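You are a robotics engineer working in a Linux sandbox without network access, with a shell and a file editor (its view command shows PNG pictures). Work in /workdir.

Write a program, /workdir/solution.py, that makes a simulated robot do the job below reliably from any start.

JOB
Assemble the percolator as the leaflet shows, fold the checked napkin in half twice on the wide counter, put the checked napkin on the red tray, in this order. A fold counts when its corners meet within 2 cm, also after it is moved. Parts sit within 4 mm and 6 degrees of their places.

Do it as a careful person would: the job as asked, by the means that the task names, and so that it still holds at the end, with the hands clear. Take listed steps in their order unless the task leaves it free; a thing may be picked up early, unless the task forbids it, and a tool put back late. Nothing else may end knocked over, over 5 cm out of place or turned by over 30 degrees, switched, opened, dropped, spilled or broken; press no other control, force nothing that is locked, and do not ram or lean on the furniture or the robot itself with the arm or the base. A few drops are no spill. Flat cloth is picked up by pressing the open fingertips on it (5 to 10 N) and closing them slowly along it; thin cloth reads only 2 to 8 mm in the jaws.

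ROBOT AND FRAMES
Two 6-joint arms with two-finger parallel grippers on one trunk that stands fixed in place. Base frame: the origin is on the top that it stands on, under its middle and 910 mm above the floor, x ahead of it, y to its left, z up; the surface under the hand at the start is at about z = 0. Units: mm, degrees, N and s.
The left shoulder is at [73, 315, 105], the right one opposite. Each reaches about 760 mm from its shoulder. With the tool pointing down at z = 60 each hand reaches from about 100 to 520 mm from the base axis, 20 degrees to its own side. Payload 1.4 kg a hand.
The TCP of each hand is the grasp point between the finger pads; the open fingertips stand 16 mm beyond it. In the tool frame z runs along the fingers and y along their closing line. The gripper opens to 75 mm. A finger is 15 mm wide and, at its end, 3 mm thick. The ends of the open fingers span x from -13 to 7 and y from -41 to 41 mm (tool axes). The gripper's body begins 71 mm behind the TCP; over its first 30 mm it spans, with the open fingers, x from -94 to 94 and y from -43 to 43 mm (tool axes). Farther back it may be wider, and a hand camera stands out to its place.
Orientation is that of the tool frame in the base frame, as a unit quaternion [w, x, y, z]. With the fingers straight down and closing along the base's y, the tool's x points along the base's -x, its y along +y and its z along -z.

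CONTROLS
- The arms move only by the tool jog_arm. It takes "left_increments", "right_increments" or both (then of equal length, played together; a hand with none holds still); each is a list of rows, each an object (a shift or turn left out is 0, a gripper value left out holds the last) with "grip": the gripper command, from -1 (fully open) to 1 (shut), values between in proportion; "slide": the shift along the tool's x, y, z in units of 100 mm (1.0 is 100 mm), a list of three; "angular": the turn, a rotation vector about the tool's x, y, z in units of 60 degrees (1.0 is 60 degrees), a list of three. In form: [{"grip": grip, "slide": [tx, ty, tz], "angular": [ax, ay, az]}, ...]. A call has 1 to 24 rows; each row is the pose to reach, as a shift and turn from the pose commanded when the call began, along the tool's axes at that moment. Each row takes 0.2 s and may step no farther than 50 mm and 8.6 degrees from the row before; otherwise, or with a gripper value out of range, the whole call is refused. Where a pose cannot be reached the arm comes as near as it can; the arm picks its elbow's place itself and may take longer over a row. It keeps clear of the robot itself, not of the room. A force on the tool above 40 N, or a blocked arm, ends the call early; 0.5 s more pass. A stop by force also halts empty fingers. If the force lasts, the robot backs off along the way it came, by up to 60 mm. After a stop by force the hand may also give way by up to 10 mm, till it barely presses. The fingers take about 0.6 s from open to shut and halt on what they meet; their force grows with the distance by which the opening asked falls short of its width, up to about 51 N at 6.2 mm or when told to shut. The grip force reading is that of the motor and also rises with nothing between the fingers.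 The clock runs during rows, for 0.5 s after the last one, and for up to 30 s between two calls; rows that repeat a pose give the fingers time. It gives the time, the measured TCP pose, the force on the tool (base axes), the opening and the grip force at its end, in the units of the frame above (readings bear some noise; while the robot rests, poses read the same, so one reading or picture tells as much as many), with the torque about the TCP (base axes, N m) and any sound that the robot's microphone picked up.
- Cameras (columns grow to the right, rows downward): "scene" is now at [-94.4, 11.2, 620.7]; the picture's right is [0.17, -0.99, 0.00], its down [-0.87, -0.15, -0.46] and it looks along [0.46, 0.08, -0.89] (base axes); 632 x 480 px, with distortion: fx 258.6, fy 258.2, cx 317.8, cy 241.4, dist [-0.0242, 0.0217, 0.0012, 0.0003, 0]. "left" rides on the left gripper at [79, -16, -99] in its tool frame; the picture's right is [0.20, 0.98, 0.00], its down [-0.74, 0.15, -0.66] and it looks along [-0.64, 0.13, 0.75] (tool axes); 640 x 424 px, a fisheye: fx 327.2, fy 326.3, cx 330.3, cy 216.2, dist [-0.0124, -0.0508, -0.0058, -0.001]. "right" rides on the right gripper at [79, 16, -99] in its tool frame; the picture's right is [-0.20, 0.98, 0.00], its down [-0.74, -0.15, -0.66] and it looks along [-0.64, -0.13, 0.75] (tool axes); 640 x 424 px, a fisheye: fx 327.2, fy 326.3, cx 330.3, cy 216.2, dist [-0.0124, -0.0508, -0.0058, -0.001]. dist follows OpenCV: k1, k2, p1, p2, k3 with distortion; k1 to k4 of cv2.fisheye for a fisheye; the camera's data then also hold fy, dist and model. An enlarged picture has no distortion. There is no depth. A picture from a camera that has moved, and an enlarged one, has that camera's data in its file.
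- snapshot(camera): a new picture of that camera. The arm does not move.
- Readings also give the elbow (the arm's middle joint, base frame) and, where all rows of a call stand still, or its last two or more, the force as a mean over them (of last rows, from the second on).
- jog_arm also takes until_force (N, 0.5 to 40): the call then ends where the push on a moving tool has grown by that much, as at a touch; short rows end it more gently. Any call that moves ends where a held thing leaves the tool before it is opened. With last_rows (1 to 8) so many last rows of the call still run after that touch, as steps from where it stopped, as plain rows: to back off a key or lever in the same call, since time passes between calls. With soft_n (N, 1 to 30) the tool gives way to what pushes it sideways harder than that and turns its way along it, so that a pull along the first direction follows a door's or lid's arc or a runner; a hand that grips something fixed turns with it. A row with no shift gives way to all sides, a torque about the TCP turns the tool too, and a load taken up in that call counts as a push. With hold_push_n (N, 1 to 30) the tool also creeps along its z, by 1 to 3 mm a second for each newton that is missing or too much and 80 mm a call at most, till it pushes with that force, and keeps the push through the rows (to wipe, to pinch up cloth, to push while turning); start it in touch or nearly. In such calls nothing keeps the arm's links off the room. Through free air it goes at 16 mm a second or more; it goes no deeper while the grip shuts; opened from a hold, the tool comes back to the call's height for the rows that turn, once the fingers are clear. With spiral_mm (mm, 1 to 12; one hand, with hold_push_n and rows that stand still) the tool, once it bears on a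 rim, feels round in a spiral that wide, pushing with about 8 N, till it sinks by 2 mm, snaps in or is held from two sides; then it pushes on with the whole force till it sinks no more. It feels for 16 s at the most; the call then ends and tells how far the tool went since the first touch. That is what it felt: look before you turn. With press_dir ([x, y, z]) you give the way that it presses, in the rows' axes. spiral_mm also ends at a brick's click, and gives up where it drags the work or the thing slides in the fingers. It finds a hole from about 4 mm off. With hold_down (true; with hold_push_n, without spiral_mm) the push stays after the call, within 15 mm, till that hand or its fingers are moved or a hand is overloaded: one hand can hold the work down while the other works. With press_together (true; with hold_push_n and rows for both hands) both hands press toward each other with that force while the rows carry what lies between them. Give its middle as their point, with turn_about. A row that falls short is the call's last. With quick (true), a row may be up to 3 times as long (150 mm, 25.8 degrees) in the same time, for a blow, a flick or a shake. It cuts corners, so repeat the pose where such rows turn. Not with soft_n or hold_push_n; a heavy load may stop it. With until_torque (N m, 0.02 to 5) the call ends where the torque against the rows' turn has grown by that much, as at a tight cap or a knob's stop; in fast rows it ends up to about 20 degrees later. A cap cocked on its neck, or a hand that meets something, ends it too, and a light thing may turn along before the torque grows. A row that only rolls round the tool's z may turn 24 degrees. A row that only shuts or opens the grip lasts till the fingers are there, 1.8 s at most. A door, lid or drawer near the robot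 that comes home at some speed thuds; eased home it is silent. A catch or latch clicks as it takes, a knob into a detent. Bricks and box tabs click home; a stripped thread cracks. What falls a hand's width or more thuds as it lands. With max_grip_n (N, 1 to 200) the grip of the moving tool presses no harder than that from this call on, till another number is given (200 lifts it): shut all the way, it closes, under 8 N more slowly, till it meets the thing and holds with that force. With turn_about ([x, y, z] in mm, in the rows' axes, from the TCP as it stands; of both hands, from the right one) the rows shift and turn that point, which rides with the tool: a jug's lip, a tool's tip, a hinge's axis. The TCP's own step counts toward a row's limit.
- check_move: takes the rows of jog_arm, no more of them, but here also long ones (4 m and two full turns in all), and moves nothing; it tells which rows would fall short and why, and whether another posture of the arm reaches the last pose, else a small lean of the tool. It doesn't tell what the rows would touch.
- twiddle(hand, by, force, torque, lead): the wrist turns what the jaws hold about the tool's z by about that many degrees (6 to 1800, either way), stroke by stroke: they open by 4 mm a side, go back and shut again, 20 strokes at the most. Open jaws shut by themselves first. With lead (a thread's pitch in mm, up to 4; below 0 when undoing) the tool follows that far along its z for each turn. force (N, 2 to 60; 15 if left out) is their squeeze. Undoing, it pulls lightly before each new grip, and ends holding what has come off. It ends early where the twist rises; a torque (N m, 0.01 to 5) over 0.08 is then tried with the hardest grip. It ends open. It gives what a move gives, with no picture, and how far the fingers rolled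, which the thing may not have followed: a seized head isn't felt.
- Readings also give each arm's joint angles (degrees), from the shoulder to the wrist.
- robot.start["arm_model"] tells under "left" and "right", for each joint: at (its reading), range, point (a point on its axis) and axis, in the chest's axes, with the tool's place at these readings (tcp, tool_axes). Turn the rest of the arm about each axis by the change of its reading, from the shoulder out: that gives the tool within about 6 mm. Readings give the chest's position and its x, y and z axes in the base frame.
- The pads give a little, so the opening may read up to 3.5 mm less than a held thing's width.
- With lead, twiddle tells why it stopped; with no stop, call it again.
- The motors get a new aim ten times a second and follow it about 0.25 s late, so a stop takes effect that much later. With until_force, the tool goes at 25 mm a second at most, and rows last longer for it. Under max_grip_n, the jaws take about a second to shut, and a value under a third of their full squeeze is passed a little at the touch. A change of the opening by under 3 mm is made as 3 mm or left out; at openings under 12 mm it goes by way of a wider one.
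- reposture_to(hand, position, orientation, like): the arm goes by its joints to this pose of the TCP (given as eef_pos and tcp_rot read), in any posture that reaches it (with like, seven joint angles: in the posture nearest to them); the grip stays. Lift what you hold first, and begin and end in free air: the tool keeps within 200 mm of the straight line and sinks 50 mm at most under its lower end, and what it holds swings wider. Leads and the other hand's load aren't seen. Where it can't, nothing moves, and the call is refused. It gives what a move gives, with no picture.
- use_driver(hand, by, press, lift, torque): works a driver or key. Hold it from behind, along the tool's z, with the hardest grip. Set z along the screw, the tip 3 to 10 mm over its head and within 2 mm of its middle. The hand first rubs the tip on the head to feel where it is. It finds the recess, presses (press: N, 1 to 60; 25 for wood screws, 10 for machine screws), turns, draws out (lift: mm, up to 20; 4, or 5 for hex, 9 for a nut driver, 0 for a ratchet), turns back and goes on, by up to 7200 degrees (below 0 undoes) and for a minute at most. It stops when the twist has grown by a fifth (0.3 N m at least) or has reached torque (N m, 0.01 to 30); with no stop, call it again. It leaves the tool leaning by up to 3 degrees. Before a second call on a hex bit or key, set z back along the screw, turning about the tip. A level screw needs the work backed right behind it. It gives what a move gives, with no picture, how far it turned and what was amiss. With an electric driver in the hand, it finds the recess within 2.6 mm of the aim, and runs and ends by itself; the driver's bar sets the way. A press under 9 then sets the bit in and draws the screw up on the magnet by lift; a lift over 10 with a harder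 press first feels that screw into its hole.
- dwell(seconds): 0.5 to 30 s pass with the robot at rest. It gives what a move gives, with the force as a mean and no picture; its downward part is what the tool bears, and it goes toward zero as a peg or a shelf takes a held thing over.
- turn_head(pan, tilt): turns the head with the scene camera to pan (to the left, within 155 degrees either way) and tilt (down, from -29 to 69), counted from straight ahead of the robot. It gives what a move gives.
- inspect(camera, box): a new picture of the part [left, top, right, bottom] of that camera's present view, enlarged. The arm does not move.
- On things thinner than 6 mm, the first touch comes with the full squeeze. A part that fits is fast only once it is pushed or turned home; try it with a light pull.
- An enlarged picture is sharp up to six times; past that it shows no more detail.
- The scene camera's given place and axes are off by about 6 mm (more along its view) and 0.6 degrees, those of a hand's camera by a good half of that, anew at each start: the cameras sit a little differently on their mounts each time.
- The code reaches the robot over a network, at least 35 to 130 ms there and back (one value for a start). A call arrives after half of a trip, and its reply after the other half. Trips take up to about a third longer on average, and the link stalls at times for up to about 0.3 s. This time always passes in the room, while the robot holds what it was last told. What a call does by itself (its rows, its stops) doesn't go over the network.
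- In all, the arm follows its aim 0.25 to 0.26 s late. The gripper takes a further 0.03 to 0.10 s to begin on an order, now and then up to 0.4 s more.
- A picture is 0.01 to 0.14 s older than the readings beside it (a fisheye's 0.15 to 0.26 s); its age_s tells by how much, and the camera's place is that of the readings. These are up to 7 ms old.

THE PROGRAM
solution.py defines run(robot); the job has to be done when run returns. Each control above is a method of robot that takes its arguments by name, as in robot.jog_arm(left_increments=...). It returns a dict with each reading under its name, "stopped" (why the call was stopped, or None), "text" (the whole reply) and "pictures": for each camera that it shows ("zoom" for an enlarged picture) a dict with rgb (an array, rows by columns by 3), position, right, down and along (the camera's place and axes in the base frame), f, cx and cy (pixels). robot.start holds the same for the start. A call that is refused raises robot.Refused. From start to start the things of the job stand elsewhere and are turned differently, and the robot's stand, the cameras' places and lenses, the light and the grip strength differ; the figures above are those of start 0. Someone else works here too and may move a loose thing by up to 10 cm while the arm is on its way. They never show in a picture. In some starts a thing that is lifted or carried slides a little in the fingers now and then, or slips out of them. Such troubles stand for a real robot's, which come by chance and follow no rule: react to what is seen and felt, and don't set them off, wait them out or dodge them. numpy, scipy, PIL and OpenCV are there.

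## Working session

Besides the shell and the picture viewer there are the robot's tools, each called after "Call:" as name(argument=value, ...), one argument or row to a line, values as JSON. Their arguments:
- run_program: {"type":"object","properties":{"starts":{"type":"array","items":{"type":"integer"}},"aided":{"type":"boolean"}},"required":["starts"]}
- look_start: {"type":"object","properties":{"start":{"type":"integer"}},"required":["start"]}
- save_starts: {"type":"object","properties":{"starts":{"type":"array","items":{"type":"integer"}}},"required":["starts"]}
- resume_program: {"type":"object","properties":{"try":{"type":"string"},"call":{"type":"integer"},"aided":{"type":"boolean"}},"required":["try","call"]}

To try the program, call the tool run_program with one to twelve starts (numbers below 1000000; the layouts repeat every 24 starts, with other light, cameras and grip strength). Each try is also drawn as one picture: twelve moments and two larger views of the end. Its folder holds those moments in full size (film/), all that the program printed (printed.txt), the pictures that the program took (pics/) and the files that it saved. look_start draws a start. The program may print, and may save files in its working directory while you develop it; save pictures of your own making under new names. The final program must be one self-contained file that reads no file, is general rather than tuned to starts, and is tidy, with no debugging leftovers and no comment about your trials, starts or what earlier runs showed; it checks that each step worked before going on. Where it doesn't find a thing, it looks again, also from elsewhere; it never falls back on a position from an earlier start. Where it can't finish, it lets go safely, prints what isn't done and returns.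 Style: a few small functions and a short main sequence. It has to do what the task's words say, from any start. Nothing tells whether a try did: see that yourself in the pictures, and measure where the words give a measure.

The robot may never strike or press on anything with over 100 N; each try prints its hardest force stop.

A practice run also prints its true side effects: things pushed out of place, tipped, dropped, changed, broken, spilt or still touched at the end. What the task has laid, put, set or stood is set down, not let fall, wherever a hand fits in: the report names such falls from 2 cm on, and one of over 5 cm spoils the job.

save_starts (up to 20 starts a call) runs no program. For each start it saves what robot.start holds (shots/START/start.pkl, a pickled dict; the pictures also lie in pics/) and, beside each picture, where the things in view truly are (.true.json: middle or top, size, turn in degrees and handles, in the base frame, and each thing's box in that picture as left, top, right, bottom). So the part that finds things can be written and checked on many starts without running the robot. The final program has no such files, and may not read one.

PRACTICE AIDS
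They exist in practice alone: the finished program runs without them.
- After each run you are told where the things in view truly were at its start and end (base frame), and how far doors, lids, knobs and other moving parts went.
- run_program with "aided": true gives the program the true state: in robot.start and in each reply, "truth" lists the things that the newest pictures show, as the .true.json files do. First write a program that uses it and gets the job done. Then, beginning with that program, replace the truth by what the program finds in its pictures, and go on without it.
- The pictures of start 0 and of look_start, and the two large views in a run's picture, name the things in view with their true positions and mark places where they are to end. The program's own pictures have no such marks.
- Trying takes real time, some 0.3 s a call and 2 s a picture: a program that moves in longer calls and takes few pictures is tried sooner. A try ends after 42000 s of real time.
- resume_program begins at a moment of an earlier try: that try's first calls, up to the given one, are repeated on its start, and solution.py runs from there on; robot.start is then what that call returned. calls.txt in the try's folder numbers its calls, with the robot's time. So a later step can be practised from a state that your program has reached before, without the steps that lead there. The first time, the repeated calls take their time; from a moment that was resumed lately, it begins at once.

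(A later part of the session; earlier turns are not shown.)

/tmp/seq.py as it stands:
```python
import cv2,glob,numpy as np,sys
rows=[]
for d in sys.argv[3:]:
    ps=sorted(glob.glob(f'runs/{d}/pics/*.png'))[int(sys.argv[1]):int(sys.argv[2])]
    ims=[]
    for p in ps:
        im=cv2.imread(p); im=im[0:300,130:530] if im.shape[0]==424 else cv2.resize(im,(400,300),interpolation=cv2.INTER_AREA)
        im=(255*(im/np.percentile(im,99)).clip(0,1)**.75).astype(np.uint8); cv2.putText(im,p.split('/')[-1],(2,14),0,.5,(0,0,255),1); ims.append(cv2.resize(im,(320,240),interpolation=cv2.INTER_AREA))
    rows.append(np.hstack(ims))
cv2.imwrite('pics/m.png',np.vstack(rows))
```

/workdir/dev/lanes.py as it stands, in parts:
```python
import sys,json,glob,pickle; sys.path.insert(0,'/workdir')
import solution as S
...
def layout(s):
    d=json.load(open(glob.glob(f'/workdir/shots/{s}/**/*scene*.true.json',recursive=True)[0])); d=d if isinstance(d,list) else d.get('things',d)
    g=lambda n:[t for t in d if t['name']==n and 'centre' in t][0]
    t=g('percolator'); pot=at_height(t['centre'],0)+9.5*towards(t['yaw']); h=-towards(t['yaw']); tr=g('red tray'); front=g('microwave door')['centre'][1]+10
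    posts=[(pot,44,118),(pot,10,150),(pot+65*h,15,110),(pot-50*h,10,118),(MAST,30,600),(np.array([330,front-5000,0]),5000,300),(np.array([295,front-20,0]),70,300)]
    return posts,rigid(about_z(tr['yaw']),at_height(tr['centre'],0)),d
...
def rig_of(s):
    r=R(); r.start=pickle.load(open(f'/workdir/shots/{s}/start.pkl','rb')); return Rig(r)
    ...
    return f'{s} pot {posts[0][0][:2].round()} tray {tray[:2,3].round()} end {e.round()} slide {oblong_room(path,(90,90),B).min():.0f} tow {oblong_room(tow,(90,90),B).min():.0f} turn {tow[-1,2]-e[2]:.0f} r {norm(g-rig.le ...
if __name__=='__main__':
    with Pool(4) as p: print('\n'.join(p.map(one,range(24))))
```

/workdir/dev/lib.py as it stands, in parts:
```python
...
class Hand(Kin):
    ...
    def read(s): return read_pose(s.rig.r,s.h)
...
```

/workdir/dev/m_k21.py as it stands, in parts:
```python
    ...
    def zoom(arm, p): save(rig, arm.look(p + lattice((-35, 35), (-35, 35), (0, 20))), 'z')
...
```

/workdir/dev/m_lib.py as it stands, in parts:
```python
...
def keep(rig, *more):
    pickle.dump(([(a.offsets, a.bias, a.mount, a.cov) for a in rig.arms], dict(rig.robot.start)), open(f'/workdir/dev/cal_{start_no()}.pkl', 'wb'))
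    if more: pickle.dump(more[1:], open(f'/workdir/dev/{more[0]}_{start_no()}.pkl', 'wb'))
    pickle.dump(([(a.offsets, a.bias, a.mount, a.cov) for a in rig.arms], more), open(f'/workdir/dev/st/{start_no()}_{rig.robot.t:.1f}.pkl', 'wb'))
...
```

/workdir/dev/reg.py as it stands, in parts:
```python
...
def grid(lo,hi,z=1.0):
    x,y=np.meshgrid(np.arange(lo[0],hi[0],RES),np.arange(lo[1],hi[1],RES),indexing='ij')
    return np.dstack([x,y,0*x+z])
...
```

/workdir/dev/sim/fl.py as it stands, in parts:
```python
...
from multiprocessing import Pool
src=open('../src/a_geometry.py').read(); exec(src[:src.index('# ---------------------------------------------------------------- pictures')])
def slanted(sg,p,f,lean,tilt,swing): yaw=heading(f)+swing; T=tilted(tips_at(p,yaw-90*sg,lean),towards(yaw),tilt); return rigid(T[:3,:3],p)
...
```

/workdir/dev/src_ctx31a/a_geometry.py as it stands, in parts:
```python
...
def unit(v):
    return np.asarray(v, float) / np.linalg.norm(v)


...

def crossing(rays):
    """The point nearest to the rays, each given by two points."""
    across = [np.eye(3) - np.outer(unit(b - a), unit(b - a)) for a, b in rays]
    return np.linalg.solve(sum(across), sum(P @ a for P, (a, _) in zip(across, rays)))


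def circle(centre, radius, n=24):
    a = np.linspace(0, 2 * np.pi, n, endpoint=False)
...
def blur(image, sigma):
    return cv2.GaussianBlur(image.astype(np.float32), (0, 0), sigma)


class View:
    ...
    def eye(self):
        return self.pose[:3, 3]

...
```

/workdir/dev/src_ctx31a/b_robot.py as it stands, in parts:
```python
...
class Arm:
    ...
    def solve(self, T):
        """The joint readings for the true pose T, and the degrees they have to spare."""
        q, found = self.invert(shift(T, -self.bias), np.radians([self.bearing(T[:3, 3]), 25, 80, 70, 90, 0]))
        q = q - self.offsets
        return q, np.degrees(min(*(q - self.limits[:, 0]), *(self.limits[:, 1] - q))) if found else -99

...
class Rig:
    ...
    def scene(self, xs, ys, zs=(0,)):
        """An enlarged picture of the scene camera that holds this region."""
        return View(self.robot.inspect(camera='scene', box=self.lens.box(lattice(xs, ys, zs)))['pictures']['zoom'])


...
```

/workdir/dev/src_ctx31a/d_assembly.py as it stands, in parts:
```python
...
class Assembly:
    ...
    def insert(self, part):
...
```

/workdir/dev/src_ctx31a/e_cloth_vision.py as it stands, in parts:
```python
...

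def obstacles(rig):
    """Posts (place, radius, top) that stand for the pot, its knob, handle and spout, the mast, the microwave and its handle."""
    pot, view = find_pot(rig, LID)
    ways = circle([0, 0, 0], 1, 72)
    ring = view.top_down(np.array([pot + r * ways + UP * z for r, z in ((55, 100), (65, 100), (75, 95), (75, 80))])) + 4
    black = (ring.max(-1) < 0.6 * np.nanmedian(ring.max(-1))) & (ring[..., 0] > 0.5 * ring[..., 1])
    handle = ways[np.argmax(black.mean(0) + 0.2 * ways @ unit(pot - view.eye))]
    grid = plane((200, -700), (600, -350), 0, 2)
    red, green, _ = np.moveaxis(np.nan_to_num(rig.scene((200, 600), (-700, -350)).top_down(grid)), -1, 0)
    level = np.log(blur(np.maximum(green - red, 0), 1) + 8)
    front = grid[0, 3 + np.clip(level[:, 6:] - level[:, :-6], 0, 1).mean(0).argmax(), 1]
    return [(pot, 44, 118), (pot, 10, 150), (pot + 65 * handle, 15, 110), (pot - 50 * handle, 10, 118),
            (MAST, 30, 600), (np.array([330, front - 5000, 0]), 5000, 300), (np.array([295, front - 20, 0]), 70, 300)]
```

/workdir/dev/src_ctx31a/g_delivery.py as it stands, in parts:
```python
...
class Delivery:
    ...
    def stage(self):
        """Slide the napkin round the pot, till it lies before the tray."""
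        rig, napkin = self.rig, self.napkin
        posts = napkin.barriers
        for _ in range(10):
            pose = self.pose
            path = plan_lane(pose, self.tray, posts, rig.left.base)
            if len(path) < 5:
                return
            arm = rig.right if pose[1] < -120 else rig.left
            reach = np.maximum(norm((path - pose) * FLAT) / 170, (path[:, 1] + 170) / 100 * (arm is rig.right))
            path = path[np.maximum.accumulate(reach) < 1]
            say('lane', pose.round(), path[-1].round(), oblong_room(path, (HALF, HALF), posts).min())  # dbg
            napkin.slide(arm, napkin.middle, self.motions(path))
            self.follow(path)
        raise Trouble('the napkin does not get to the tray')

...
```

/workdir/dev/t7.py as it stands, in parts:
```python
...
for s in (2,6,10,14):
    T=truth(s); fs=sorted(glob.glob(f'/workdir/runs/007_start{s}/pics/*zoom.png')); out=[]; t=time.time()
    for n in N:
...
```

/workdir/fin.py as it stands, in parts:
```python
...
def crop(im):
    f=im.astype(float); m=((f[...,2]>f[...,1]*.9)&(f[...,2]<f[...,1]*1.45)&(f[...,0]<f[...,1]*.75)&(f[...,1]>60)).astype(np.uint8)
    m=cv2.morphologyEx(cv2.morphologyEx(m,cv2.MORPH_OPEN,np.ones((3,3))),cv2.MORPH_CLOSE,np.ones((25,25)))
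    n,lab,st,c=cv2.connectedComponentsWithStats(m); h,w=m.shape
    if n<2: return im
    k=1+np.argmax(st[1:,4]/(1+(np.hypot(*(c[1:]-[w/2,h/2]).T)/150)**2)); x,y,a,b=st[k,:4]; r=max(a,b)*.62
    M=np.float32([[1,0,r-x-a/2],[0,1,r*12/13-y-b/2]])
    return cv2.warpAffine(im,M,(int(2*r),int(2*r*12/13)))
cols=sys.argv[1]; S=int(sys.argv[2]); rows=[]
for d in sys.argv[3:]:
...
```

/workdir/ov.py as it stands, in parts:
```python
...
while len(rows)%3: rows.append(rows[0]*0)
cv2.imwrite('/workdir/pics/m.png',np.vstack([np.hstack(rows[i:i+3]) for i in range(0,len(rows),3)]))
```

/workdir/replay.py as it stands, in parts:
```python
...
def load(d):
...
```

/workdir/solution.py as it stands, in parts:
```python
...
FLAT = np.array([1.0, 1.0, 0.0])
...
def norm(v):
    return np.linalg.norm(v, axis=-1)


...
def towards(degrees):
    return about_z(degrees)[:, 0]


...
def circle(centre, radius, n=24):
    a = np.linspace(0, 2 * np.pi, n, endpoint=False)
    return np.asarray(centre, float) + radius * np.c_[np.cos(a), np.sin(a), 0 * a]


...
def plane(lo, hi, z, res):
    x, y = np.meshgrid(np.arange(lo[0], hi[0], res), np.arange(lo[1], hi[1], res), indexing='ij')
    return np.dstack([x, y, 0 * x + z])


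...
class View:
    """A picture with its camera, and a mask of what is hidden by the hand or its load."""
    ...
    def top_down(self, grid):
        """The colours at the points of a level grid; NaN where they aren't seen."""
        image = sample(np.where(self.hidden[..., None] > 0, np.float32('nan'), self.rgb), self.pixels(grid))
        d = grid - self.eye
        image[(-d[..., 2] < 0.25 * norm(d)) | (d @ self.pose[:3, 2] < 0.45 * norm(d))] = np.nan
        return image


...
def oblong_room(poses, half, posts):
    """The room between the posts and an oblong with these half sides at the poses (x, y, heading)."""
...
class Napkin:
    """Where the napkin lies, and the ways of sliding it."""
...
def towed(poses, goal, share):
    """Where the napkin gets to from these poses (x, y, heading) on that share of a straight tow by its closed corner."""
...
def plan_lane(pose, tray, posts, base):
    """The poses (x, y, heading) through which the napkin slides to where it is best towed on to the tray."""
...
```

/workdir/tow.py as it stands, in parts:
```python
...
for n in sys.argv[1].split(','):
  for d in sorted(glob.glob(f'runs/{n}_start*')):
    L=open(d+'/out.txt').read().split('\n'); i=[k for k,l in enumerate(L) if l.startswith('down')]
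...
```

```bash
cd /workdir && cat > dev/lanes2.py <<'E'
import sys,json,glob,pickle,re,os; sys.path[:0]=['/workdir','/workdir/dev']
import solution as S
from solution import *
from lanes import layout,rig_of
from multiprocessing import Pool
S.say=lambda*a:None
def view(p):
    pic=json.load(open(p[:-4]+'.json')); pic['rgb']=cv2.imread(p)[...,::-1]; return View(pic)
def tray_view(s):
    d=glob.glob(f'/workdir/runs/18[05]_start{264+s}')[0]; fs=sorted(glob.glob(d+'/pics/*zoom.png'))
    for f in fs[::-1]:
        v=view(f)
        if np.isfinite(v.top_down(np.array([[[120,630,0.],[610,630,0]]]))).all(): return v
def one(s):
    posts,tray,_=layout(s); rig=rig_of(s); N=Napkin(rig); N.posts=posts; B=N.barriers; v=tray_view(s)
    g=plane((0,-300),(760,560),0,2); im=np.nan_to_num(v.top_down(g)).astype(np.uint8)[::-1,::-1,::-1].copy()
    px=lambda p:np.int32([(560-p[1])/2,(760-p[0])/2])
    extra=S.leaflet_foot(v) if hasattr(S,'leaflet_foot') else []
    B=B+extra
    path=plan_lane(np.array([300.,-150,-5]),tray,B,rig.left.base); e=path[-1]
    tow=np.array([towed(e,tray[:3,3],f) for f in np.linspace(0,1,20)]); way=towards(e[2]+45); gr=e*FLAT+way*110
    for P,c in ((path[::-4],(255,255,255)),(tow[::6],(0,255,255))):
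        for p in P: cv2.polylines(im,[np.array([px(p*FLAT+122*towards(p[2]+a)) for a in(45,135,225,315)])],True,c,1); cv2.circle(im,px(p*FLAT+110*towards(p[2]+45)),3,c,-1)
    for p,r,_ in B: cv2.circle(im,px(p),max(int(r/2),2),(255,0,255),2)
    cv2.putText(im,str(s),(2,20),0,.7,(0,255,255),2)
    return im,f'{s} pot {posts[0][0][:2].round()} end {e.round()} slide {oblong_room(path,(90,90),B).min():.0f} tow {oblong_room(tow,(90,90),B).min():.0f} turn {tow[-1,2]-e[2]:.0f} r {norm(gr-rig.left.base):.0f}'.replace('.','')
if __name__=='__main__':
    ss=list(map(int,sys.argv[1:])) or range(24)
    with Pool(4) as p: R=p.map(one,ss)
    print('\n'.join(r[1] for r in R)); ims=[r[0] for r in R]; n=6 if len(ims)>8 else 4; ims+=[ims[0]*0]*(-len(ims)%n)
    im=np.vstack([np.hstack(ims[i:i+n]) for i in range(0,len(ims),n)]); k=min(1,1950/im.shape[1]); cv2.imwrite('/workdir/pics/m.png',cv2.resize(im,None,fx=k,fy=k,interpolation=cv2.INTER_AREA))
E
python3 dev/lanes2.py
```

```text
multiprocessing.pool.RemoteTraceback: 
"""
Traceback (most recent call last):
  File "/workdir/dev/lanes2.py", line 16, in one
    g=plane((0,-300),(760,560),0,2); im=np.nan_to_num(v.top_down(g)).astype(np.uint8)[::-1,::-1,::-1].copy()
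                                                      ^^^^^^^^^^
AttributeError: 'NoneType' object has no attribute 'top_down'
"""

The above exception was the direct cause of the following exception:

Traceback (most recent call last):
  File "/workdir/dev/lanes2.py", line 29, in <module>
    with Pool(4) as p: R=p.map(one,ss)
                         ~~~~~^^^^^^^^
AttributeError: 'NoneType' object has no attribute 'top_down'
```

View /workdir/pics/m.png

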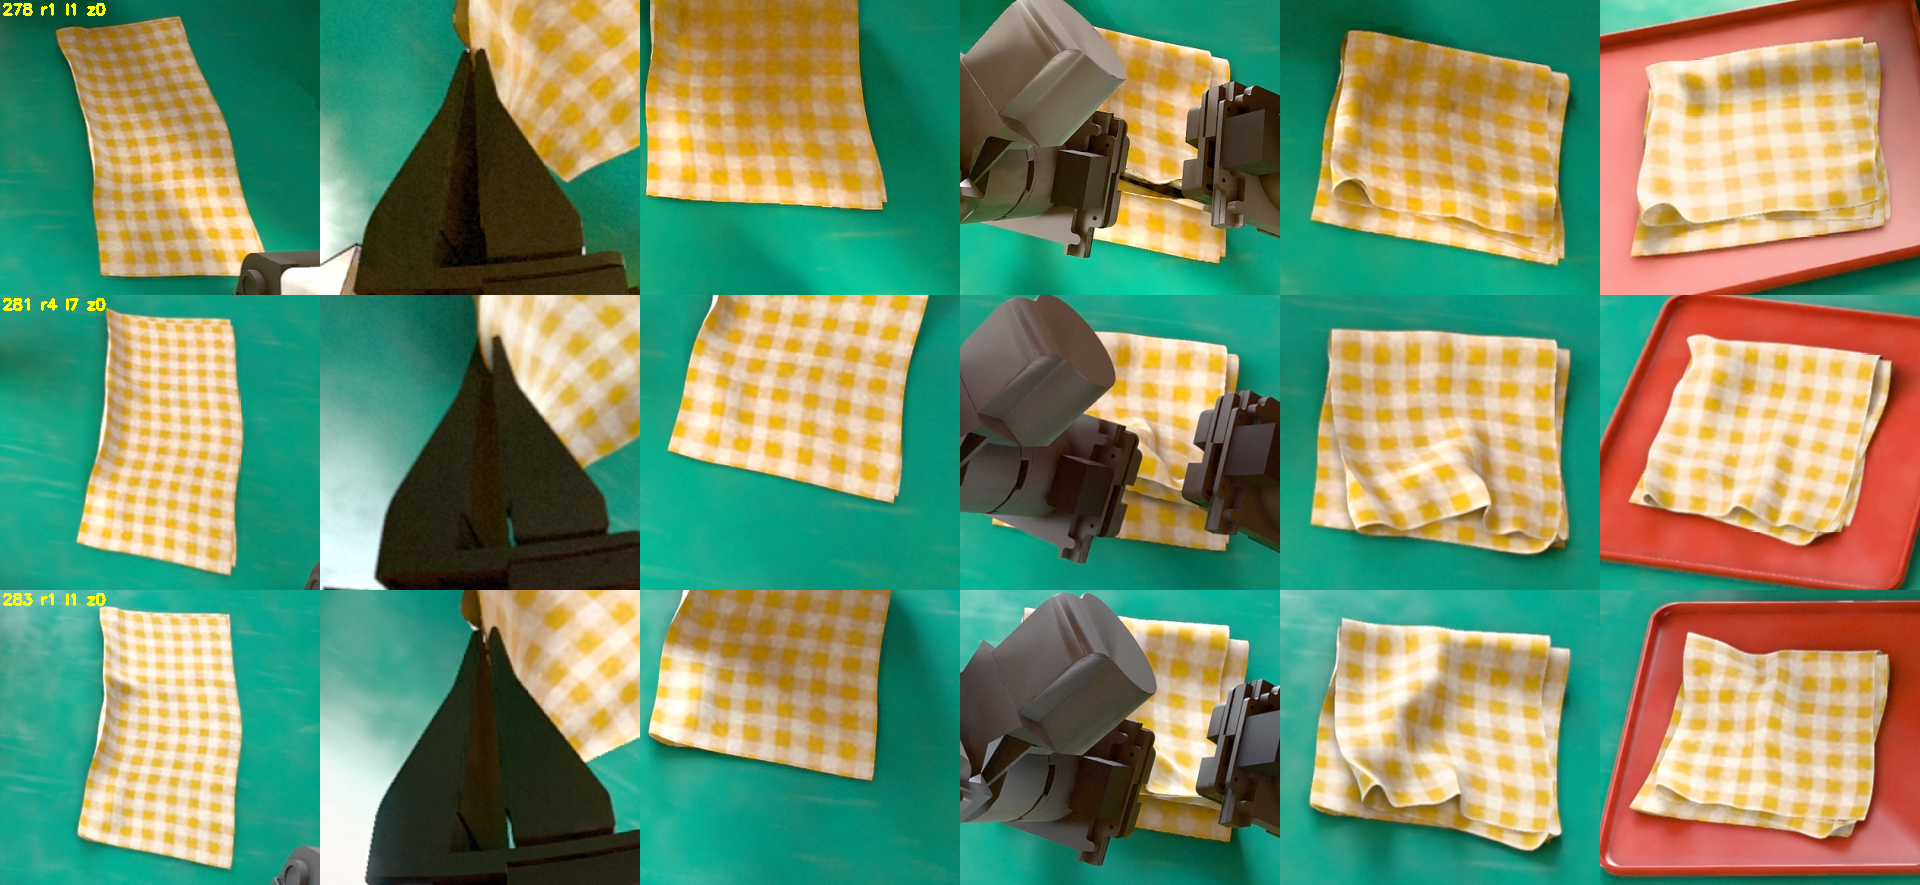

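```bash
cd /workdir && python3 - <<'E'
s=open('dev/lanes2.py').read()
a=s.index("    for f in fs[::-1]:"); b=s.index("def one(s)")
s=s[:a]+"    g=plane((110,90),(620,640),0,30)\n    return max(map(view,fs[-16:]),key=lambda v:np.isfinite(v.top_down(g)).mean())\n"+s[b:]
open('dev/lanes2.py','w').write(s)
E
python3 dev/lanes2.py 2>&1 | tail -30
```

```text
0 pot [356 109] end [160  80   6] slide 8 tow -17 turn 15 r 216
1 pot [280  50] end [490  40  66] slide 21 tow 7 turn 15 r 421
2 pot [422  62] end [210  20  24] slide 43 tow 12 turn -0 r 259
3 pot [435 113] end [250 140  30] slide 18 tow 14 turn -4 r 225
4 pot [401 135] end [180 110   6] slide 16 tow 1 turn 11 r 216
5 pot [377  96] end [190 150   0] slide 6 tow 6 turn 20 r 220
6 pot [405 118] end [200 120  12] slide 23 tow 10 turn 8 r 218
7 pot [317 105] end [490 130 114] slide 25 tow -24 turn -45 r 352
8 pot [324  39] end [490  90  48] slide 15 tow 6 turn 51 r 436
9 pot [403 114] end [180  50  24] slide 28 tow 12 turn -1 r 217
10 pot [364 203] end [170  40  30] slide 13 tow -17 turn 3 r 207
11 pot [413  78] end [240 140  24] slide 13 tow 13 turn 2 r 227
12 pot [430  47] end [230  30  30] slide 37 tow 17 turn -0 r 257
13 pot [329  91] end [490 160 120] slide 23 tow -12 turn -46 r 342
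14 pot [437  21] end [220  90  -6] slide 48 tow 12 turn -5 r 283
15 pot [422  76] end [230  90  30] slide 27 tow 18 turn 4 r 224
16 pot [410  34] end [170  10  12] slide 9 tow 9 turn -3 r 261
17 pot [345 129] end [150 140 -30] slide 2 tow -34 turn 39 r 236
18 pot [448  67] end [250   0  36] slide 57 tow 14 turn 0 r 282
19 pot [379 105] end [170 100   6] slide 20 tow -10 turn 1 r 212
20 pot [380 114] end [160 150 -30] slide 6 tow -9 turn 35 r 240
21 pot [334  58] end [130 100 -30] slide 4 tow -14 turn 36 r 246
22 pot [393 100] end [180  90  12] slide 28 tow 11 turn 8 r 215
23 pot [341  80] end [160 130 -18] slide 4 tow -4 turn 36 r 232
```

View /workdir/pics/m.png

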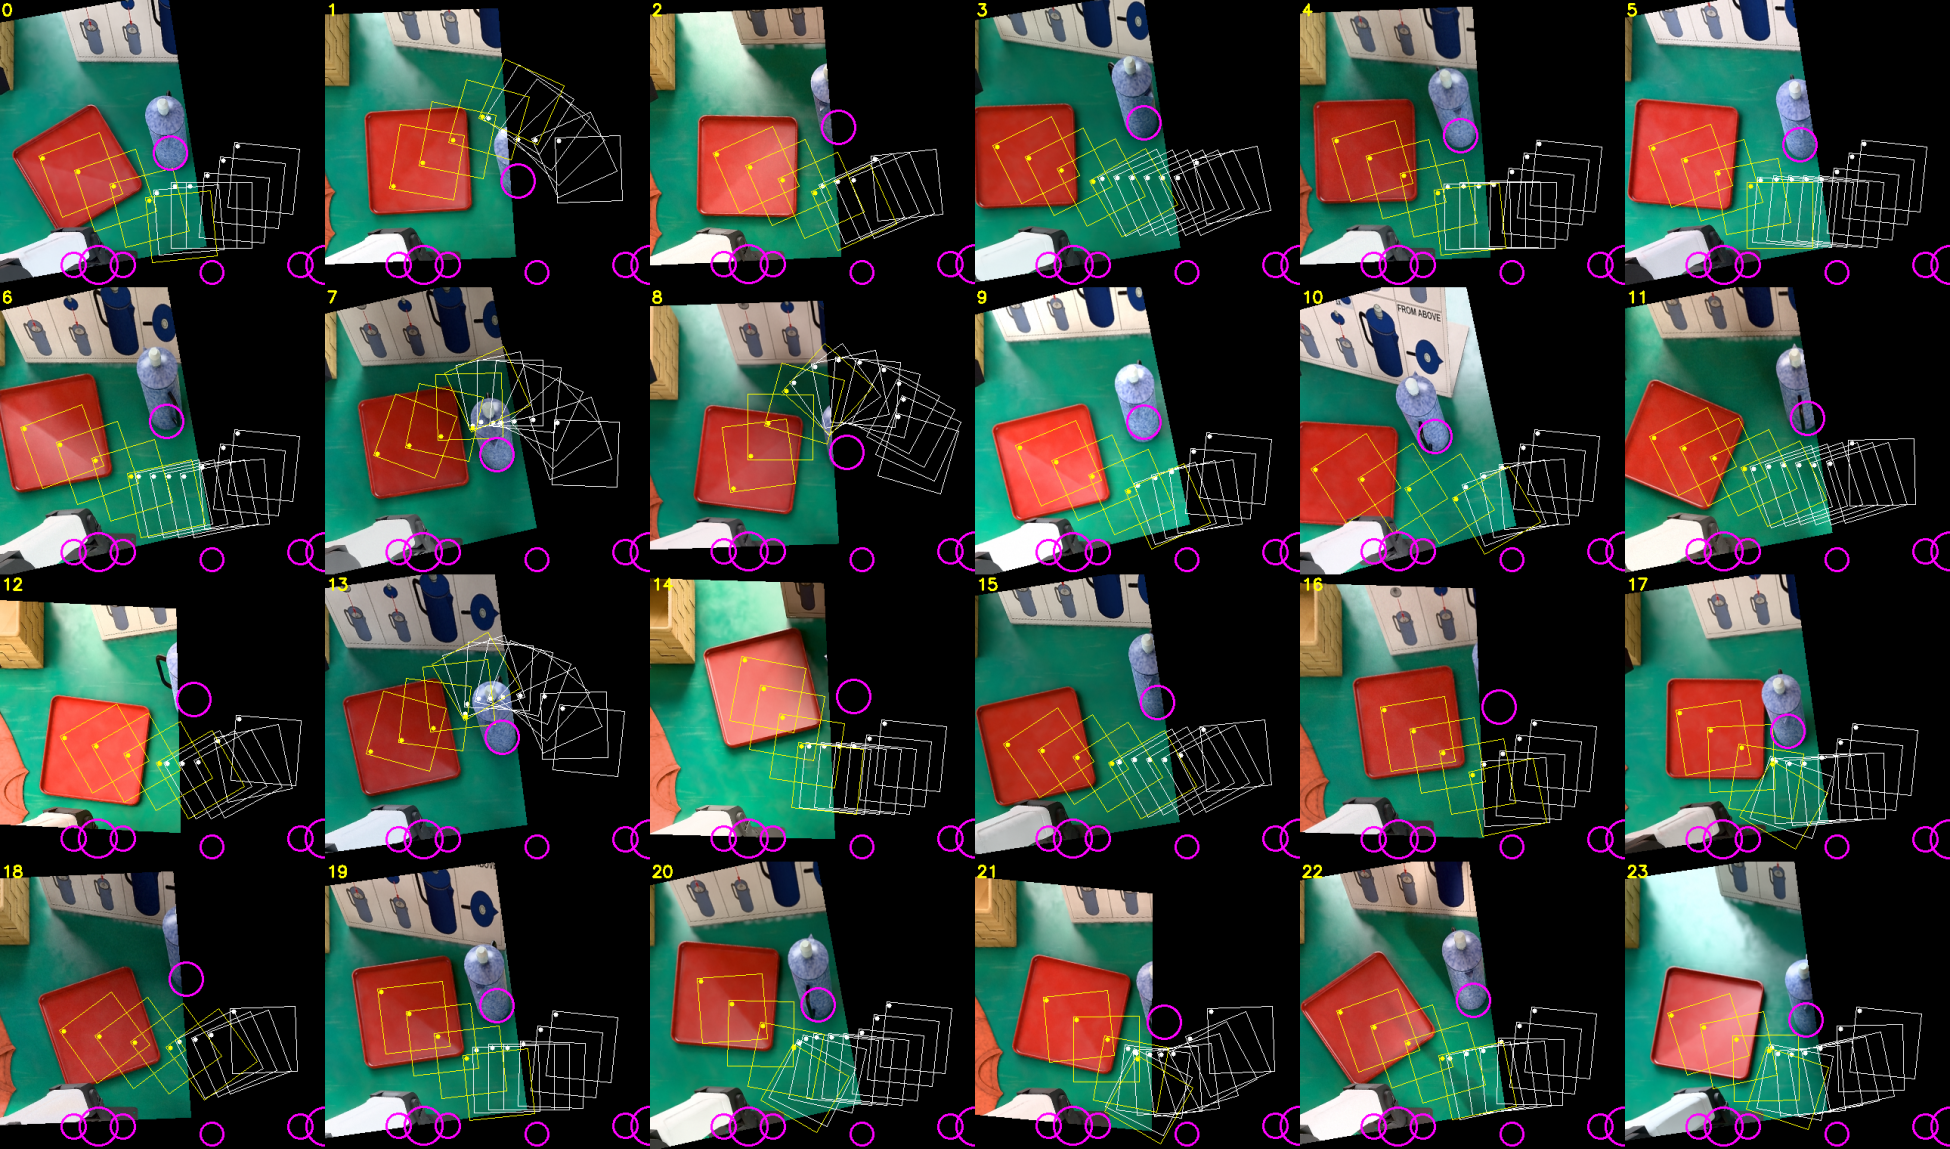

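```bash
cd /workdir && python3 - <<'E'
import sys; sys.path.insert(0,'dev'); from ed import sub
sub('a_geometry.py','''def crossing(rays):
    """The point nearest to the rays, each given by two points."""
    across = [np.eye(3) - np.outer(unit(b - a), unit(b - a)) for a, b in rays]
    return np.linalg.solve(sum(across), sum(P @ a for P, (a, _) in zip(across, rays)))


''','')
sub('e_cloth_vision.py','''    grid = plane((200, -700), (600, -350), 0, 2)
    red, green, _ = np.moveaxis(np.nan_to_num(rig.scene((200, 600), (-700, -350)).top_down(grid)), -1, 0)
    level = np.log(blur(np.maximum(green - red, 0), 1) + 8)
    front = grid[0, 3 + np.clip(level[:, 6:] - level[:, :-6], 0, 1).mean(0).argmax(), 1]
''','''    front = counter_end(rig, plane((200, -700), (600, -350), 0, 2)[:, ::-1])[1]
''','''def obstacles(rig):''','''def counter_end(rig, grid):
    """The point along the grid's rows at which something stands on the green counter."""
    view = rig.scene(*grid[[0, -1], [0, -1], :2].T)
    red, green, _ = np.moveaxis(np.nan_to_num(view.top_down(grid)), -1, 0)
    level = np.log(blur(np.maximum(green - red, 0), 1) + 8)
    return grid[:, 3 + np.clip(level[:, :-6] - level[:, 6:], 0, 1).mean(0).argmax()].mean(0)


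def leaflet(rig, pot):
    """A post so wide that it stands for the foot of the leaflet behind the pot."""
    foot = counter_end(rig, plane((490, pot[1] + 80), (720, pot[1] + 160), 0, 2).swapaxes(0, 1))
    return foot + [5000, 0, 0], 5000, 0


def obstacles(rig):''')
sub('g_delivery.py','posts = napkin.barriers\n','posts = [*napkin.barriers, leaflet(rig, napkin.posts[0][0])]\n')
s=open('dev/lanes2.py').read()
s=s.replace("extra=S.leaflet_foot(v) if hasattr(S,'leaflet_foot') else []","rig.scene=lambda*a:v; extra=[S.leaflet(rig,posts[0][0])]")
s=s.replace("f'{s} pot {posts[0][0][:2].round()}","f'{s} foot {extra[0][0][0]-5000:.0f}")
open('dev/lanes2.py','w').write(s)
E
python3 dev/build.py --final; python3 dev/lanes2.py | cut -d' ' -f1,3 | tr '\n' ','; echo; python3 dev/lanes2.py 1 7 8 13
```

```text
1649 lines
0 590,1 614,2 636,3 614,4 588,5 626,6 552,7 558,8 552,9 624,10 508,11 622,12 600,13 552,14 638,15 616,16 564,17 596,18 596,19 544,20 608,21 592,22 616,23 648,
1 foot 614 end [490  50  78] slide 17 tow 5 turn -0 r 402
7 foot 558 end [140 150 -24] slide -16 tow -29 turn 27 r 214
8 foot 552 end [130  90 -30] slide -6 tow -3 turn 45 r 253
13 foot 552 end [140 120 -30] slide 3 tow -19 turn 47 r 240
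```

View /workdir/pics/m.png

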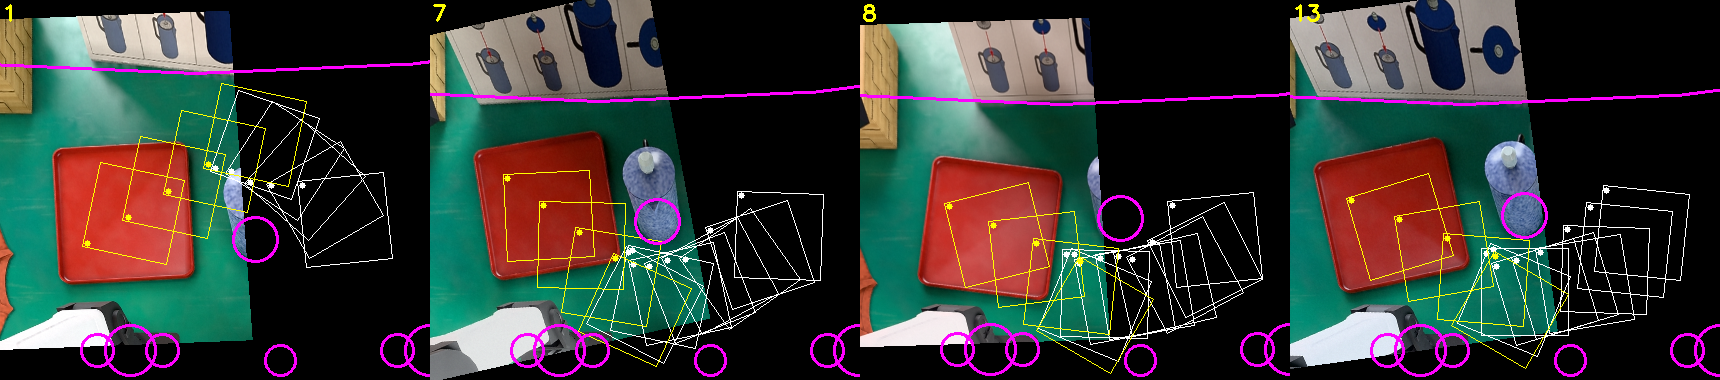

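```bash
cd /workdir && diff -r dev/src dev/src_ctx31a | grep -c '^[<>]'; cat gaps.py; sed -n 1,40p seq.py
```

```text
27
import sys,re,ast,numpy as np
for l in sys.stdin:
    l=l.strip()
    if not l: continue
    n,m,c=l.split(' ',2); m=np.array(ast.literal_eval(m),float); C=np.array(ast.literal_eval(c),float); D=np.linalg.norm(C[:,None]-C,axis=-1); D2=np.linalg.norm((C[:,None]-C)[...,:2],axis=-1)
    N=C[[1,2]].mean(0); d=complex(*(N[:2]-m)); d/=abs(d); h=d*np.exp(-1j*np.pi/4)
    f=lambda p:(lambda z:f'({z.real:.0f},{-z.imag:.0f},{p[2]-5:.0f})')(complex(*(p-N)[:2])/h)
    print(n,'3D %.1f 2D %.1f'%(D.max(),D2.max()),'D0',f(C[0]),'D3',f(C[3]),'N1',f(C[1]))
import sys,re,glob
for d in sorted(glob.glob(f'runs/{sys.argv[1]}_start*')):
    L=open(d+'/out.txt').read().split('\n'); i=[k for k,l in enumerate(L) if l.startswith('down')]
    if not i: print(d,'-'); continue
    o=[]; cs=[]
    for l in L[i[-1]:]:
        if l.startswith('look') and 'gaps' in l: o.append(str(max(map(int,re.search(r'gaps ([\d ]+)',l)[1].split())))); cs.append(re.search(r'\[\[.*\]\]',l))
        if l.startswith('squeezed'): o.append('T')
        if l.startswith('lane'): o.append('s')
    print(d[-3:],*o,cs[0] and cs[0][0])
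```

```bash
cd /workdir && python3 fin.py HXZY 240 runs/185_start2{76,79,80,82,84,85,86,87,77,78,81,83} && echo ok
```

```text
ok
```

View /workdir/pics/m.png

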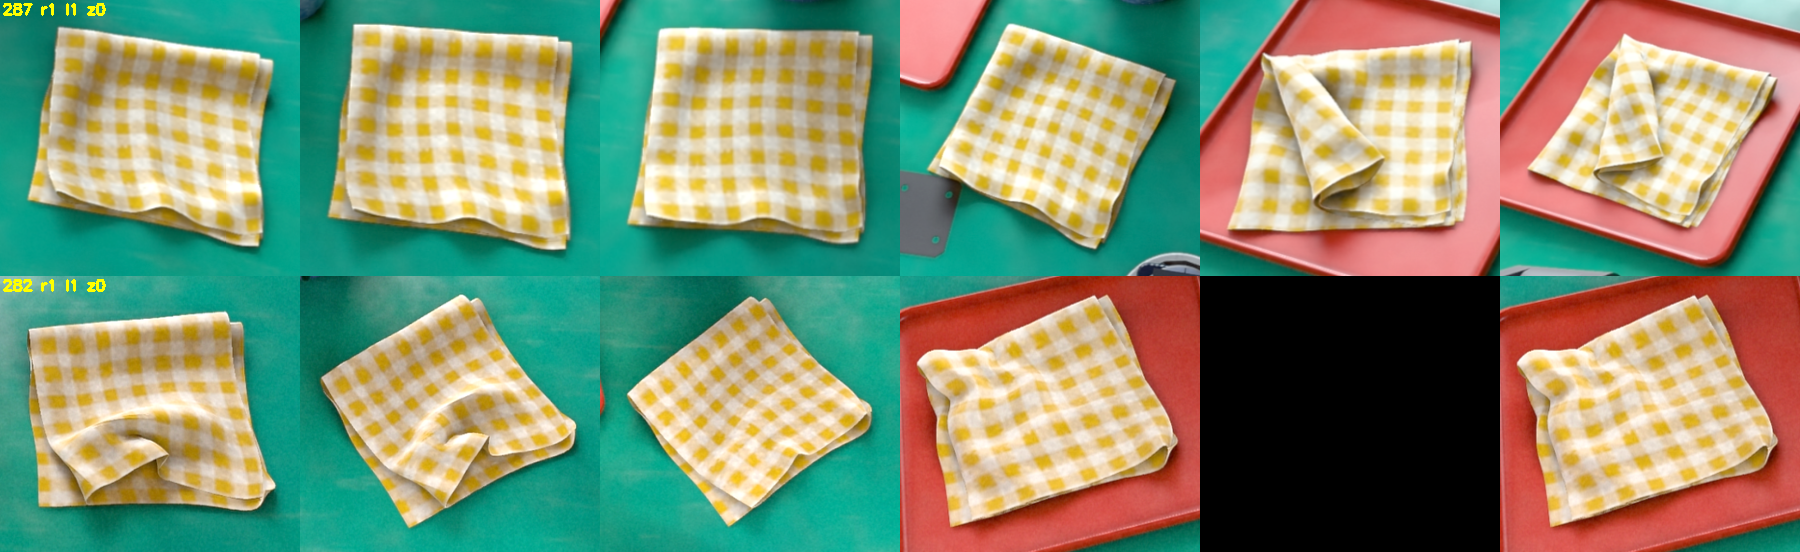

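```bash
cd /workdir; python3 fin.py Z1234Y 300 runs/185_start287 runs/185_start282 && tail -42 runs/185_start287/calls.txt | cut -c1-150
```

```text
503 635.6 s jog_arm
504 638.2 s jog_arm
505 642.1 s jog_arm
506 643.5 s jog_arm
507 644.9 s jog_arm
508 650.3 s jog_arm
509 654.1 s jog_arm
510 655.3 s jog_arm
511 656.7 s jog_arm
512 659.1 s jog_arm
513 662.2 s jog_arm
514 662.3 s inspect
515 666.1 s jog_arm
516 667.2 s jog_arm
517 667.3 s snapshot
518 668.8 s jog_arm
519 669.8 s jog_arm
520 672.3 s jog_arm
521 673.3 s jog_arm
522 674.4 s jog_arm
523 675.3 s jog_arm
524 676.3 s jog_arm
525 677.3 s jog_arm
526 678.3 s jog_arm
527 679.2 s jog_arm
528 680.1 s jog_arm
529 681.1 s jog_arm
530 682.1 s jog_arm
531 683.1 s jog_arm
532 684.1 s jog_arm
533 685.1 s jog_arm
534 686.0 s jog_arm
535 686.9 s jog_arm
536 687.6 s jog_arm
537 688.6 s jog_arm
538 689.6 s jog_arm
539 690.4 s jog_arm
540 691.2 s jog_arm
541 692.4 s jog_arm
542 694.8 s jog_arm
543 698.6 s jog_arm
544 698.6 s inspect
```

View /workdir/pics/m.png

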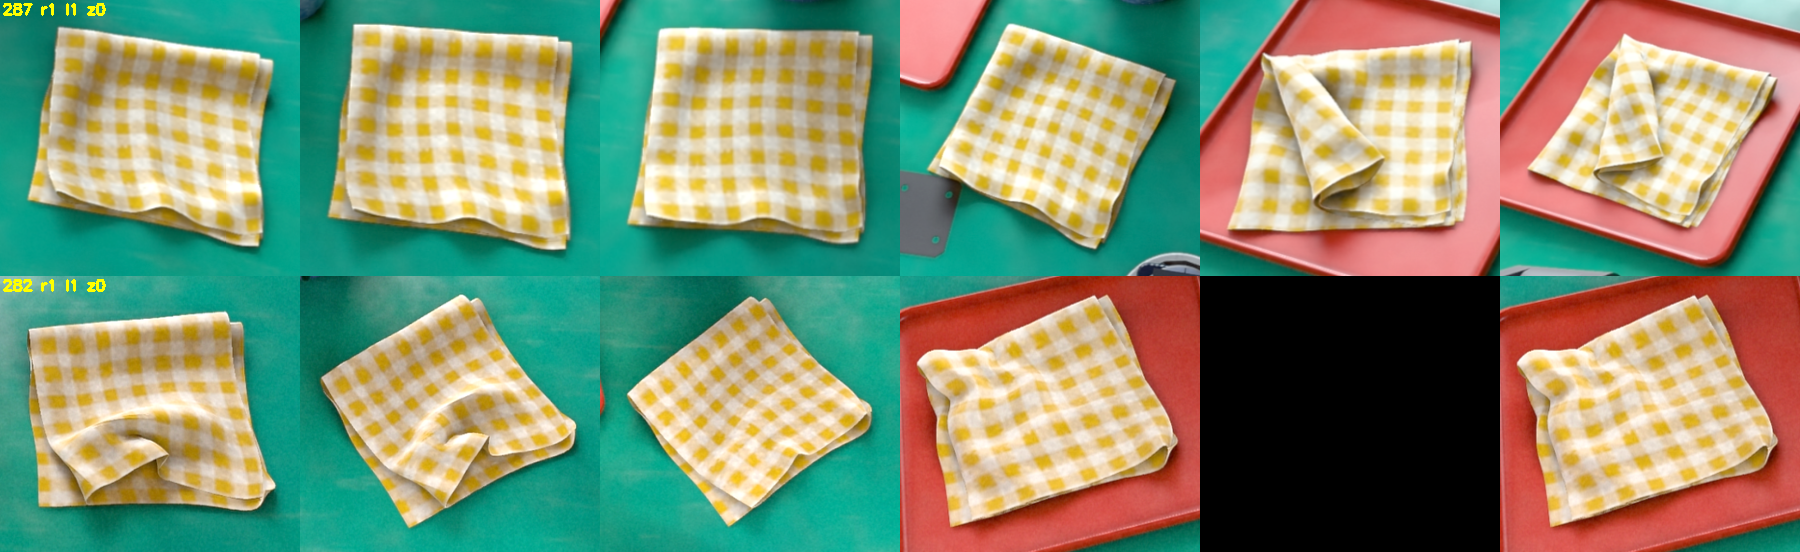

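```bash
cd /workdir; python3 - <<'E'
import glob,cv2,numpy as np,re,os
src=open('fin.py').read(); exec(src[:src.index('cols=sys')])
ims=[]
for n in (157,165,170,171,172,180):
    for d in sorted(glob.glob(f'runs/{n}_start*')):
        fs=sorted(glob.glob(d+'/pics/*zoom.png'))
        if not fs: continue
        im=cv2.resize(g(crop(cv2.imread(fs[-1]))),(156,144),interpolation=cv2.INTER_AREA); s=int(d.split('start')[1])
        cv2.putText(im,f'{s} L{s%24}',(2,12),0,.45,(0,0,0),2); ims.append(im)
n=12; ims+=[ims[0]*0]*(-len(ims)%n)
cv2.imwrite('pics/m.png',np.vstack([np.hstack(ims[i:i+n]) for i in range(0,len(ims),n)])); print(len(ims))
E
```

```text
72
```

View /workdir/pics/m.png

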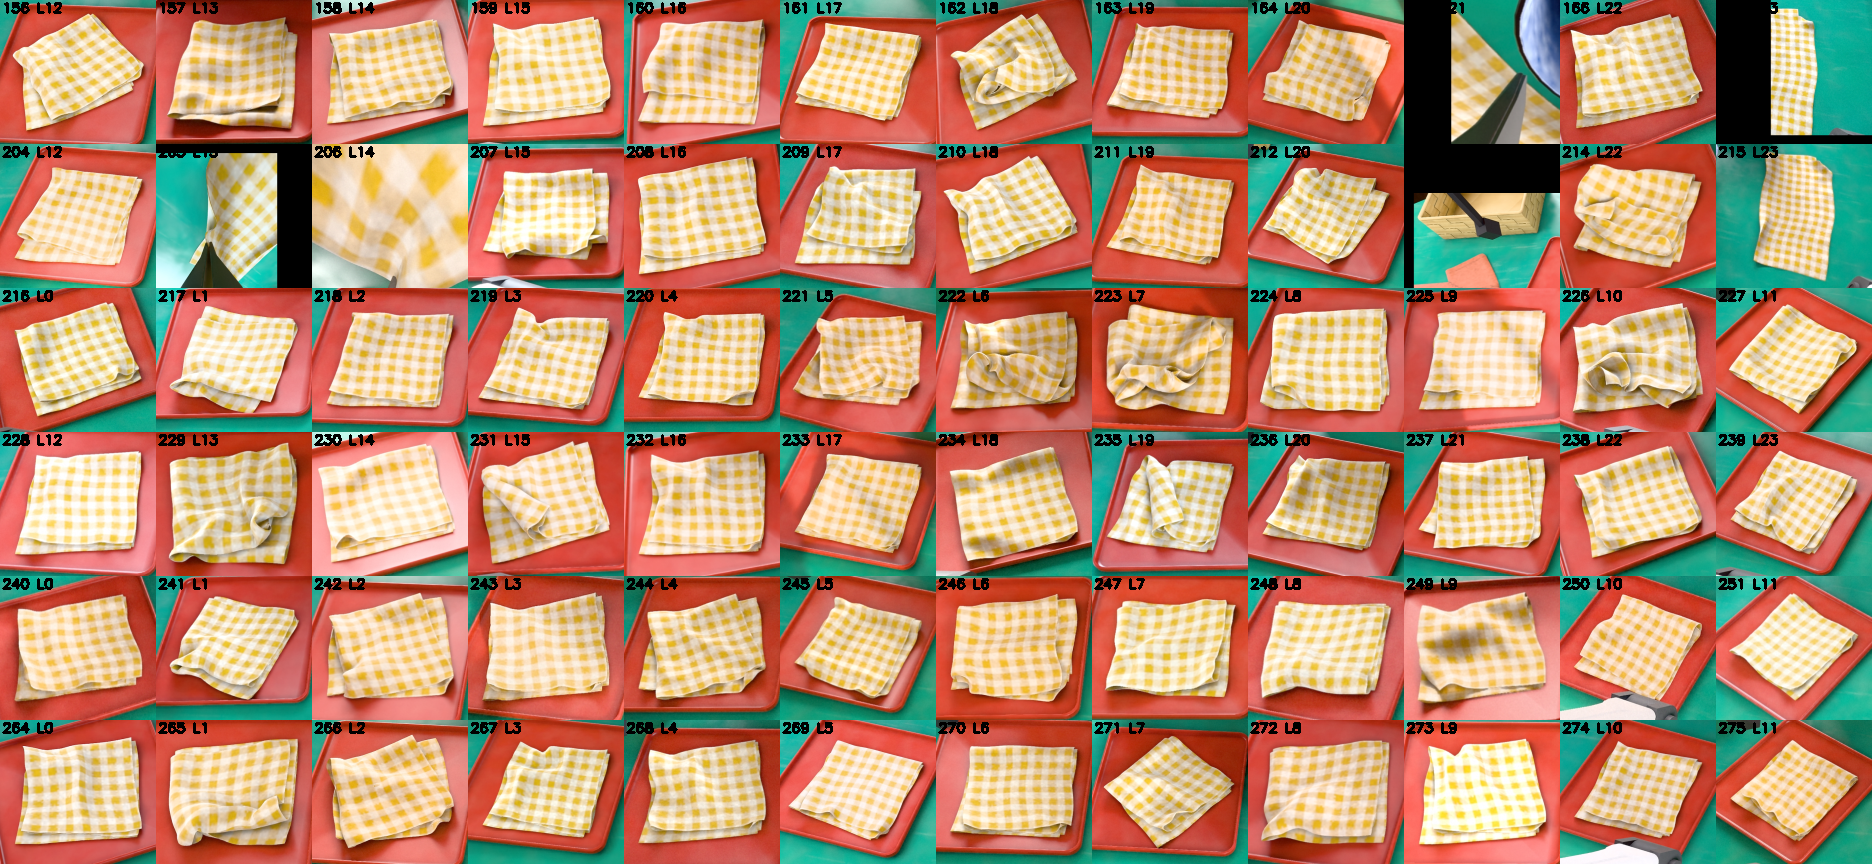

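```bash
cd /workdir && cat tags.py; ls runs/171_start231 | grep -v '^f0' | tr '\n' ' '; grep -h squeezed runs/171_start2*/out.txt runs/180_start*/out.txt | cut -d' ' -f2 | tr '\n' ' '; python3 tags.py "g" 210 runs/171_start23{1,5} runs/180_start26{5,4,6,7,8,9} runs/180_start27{0,3,4,5}
```

```text
import cv2,numpy as np,sys,glob
# tags.py "a b c:0 c:1" size dirs
tags=sys.argv[1].split(); S=int(sys.argv[2]); rows=[]
def g(im): return (255*(im/max(np.percentile(im,99),1)).clip(0,1)**.75).astype(np.uint8)
for d in sys.argv[3:]:
    ims=[]
    for t in tags:
        t,_,i=t.partition(':')
        try: im=cv2.imread(sorted(glob.glob(f'{d}/s*_{t}.jpg'))[int(i or -1)])
        except: im=np.zeros((480,632,3),np.uint8)
        im=im if im.shape[0]==260 else im[60:400,130:498] if t=='look' else im[60:440,110:522] if im.shape[0]==480 else im[:,90:550]
        ims.append(cv2.resize(g(im),(S,S*12//13),interpolation=cv2.INTER_AREA))
    r=np.hstack(ims); cv2.putText(r,d[5:],(2,14),0,.5,(0,255,255),1)
    n=-(-len(tags)*S//1950); k=-(-len(tags)//n); r=np.hstack([r,np.zeros((r.shape[0],(k*n-len(tags))*S,3),np.uint8)]); rows+=np.split(r,n,1)
cv2.imwrite('pics/m.png',np.vstack(rows))
asm.txt calls.txt film film.png out.txt pics printed.txt s004_look.jpg s171_look.jpg s229_look.jpg s240_u.jpg s243_u.jpg s249_u.jpg s251_u.jpg s255_u.jpg s257_u.jpg s268_e.jpg s271_look.jpg s272_look.jpg s316_look.jpg s333_a.jpg s335_b.jpg s340_c.jpg s360_A.jpg s362_B.jpg s367_C.jpg s378_L.jpg s383_L.jpg s390_R.jpg s392_d.jpg s393_d.jpg s396_p.jpg s399_p.jpg s403_look.jpg s406_look.jpg s409_look.jpg s445_look.jpg s502_look.jpg s509_g.jpg s512_g.jpg s517_g.jpg s521_look.jpg s999_y.jpg s999_z.jpg solution.py 2.90 2.20 2.90 4.00 2.40 2.10 6.50 2.70 2.30 2.30 2.40 2.50 2.30 2.30 2.20 2.60 2.50 1.60 1.70 2.10 8.20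 2.60 2.40 2.60 
```

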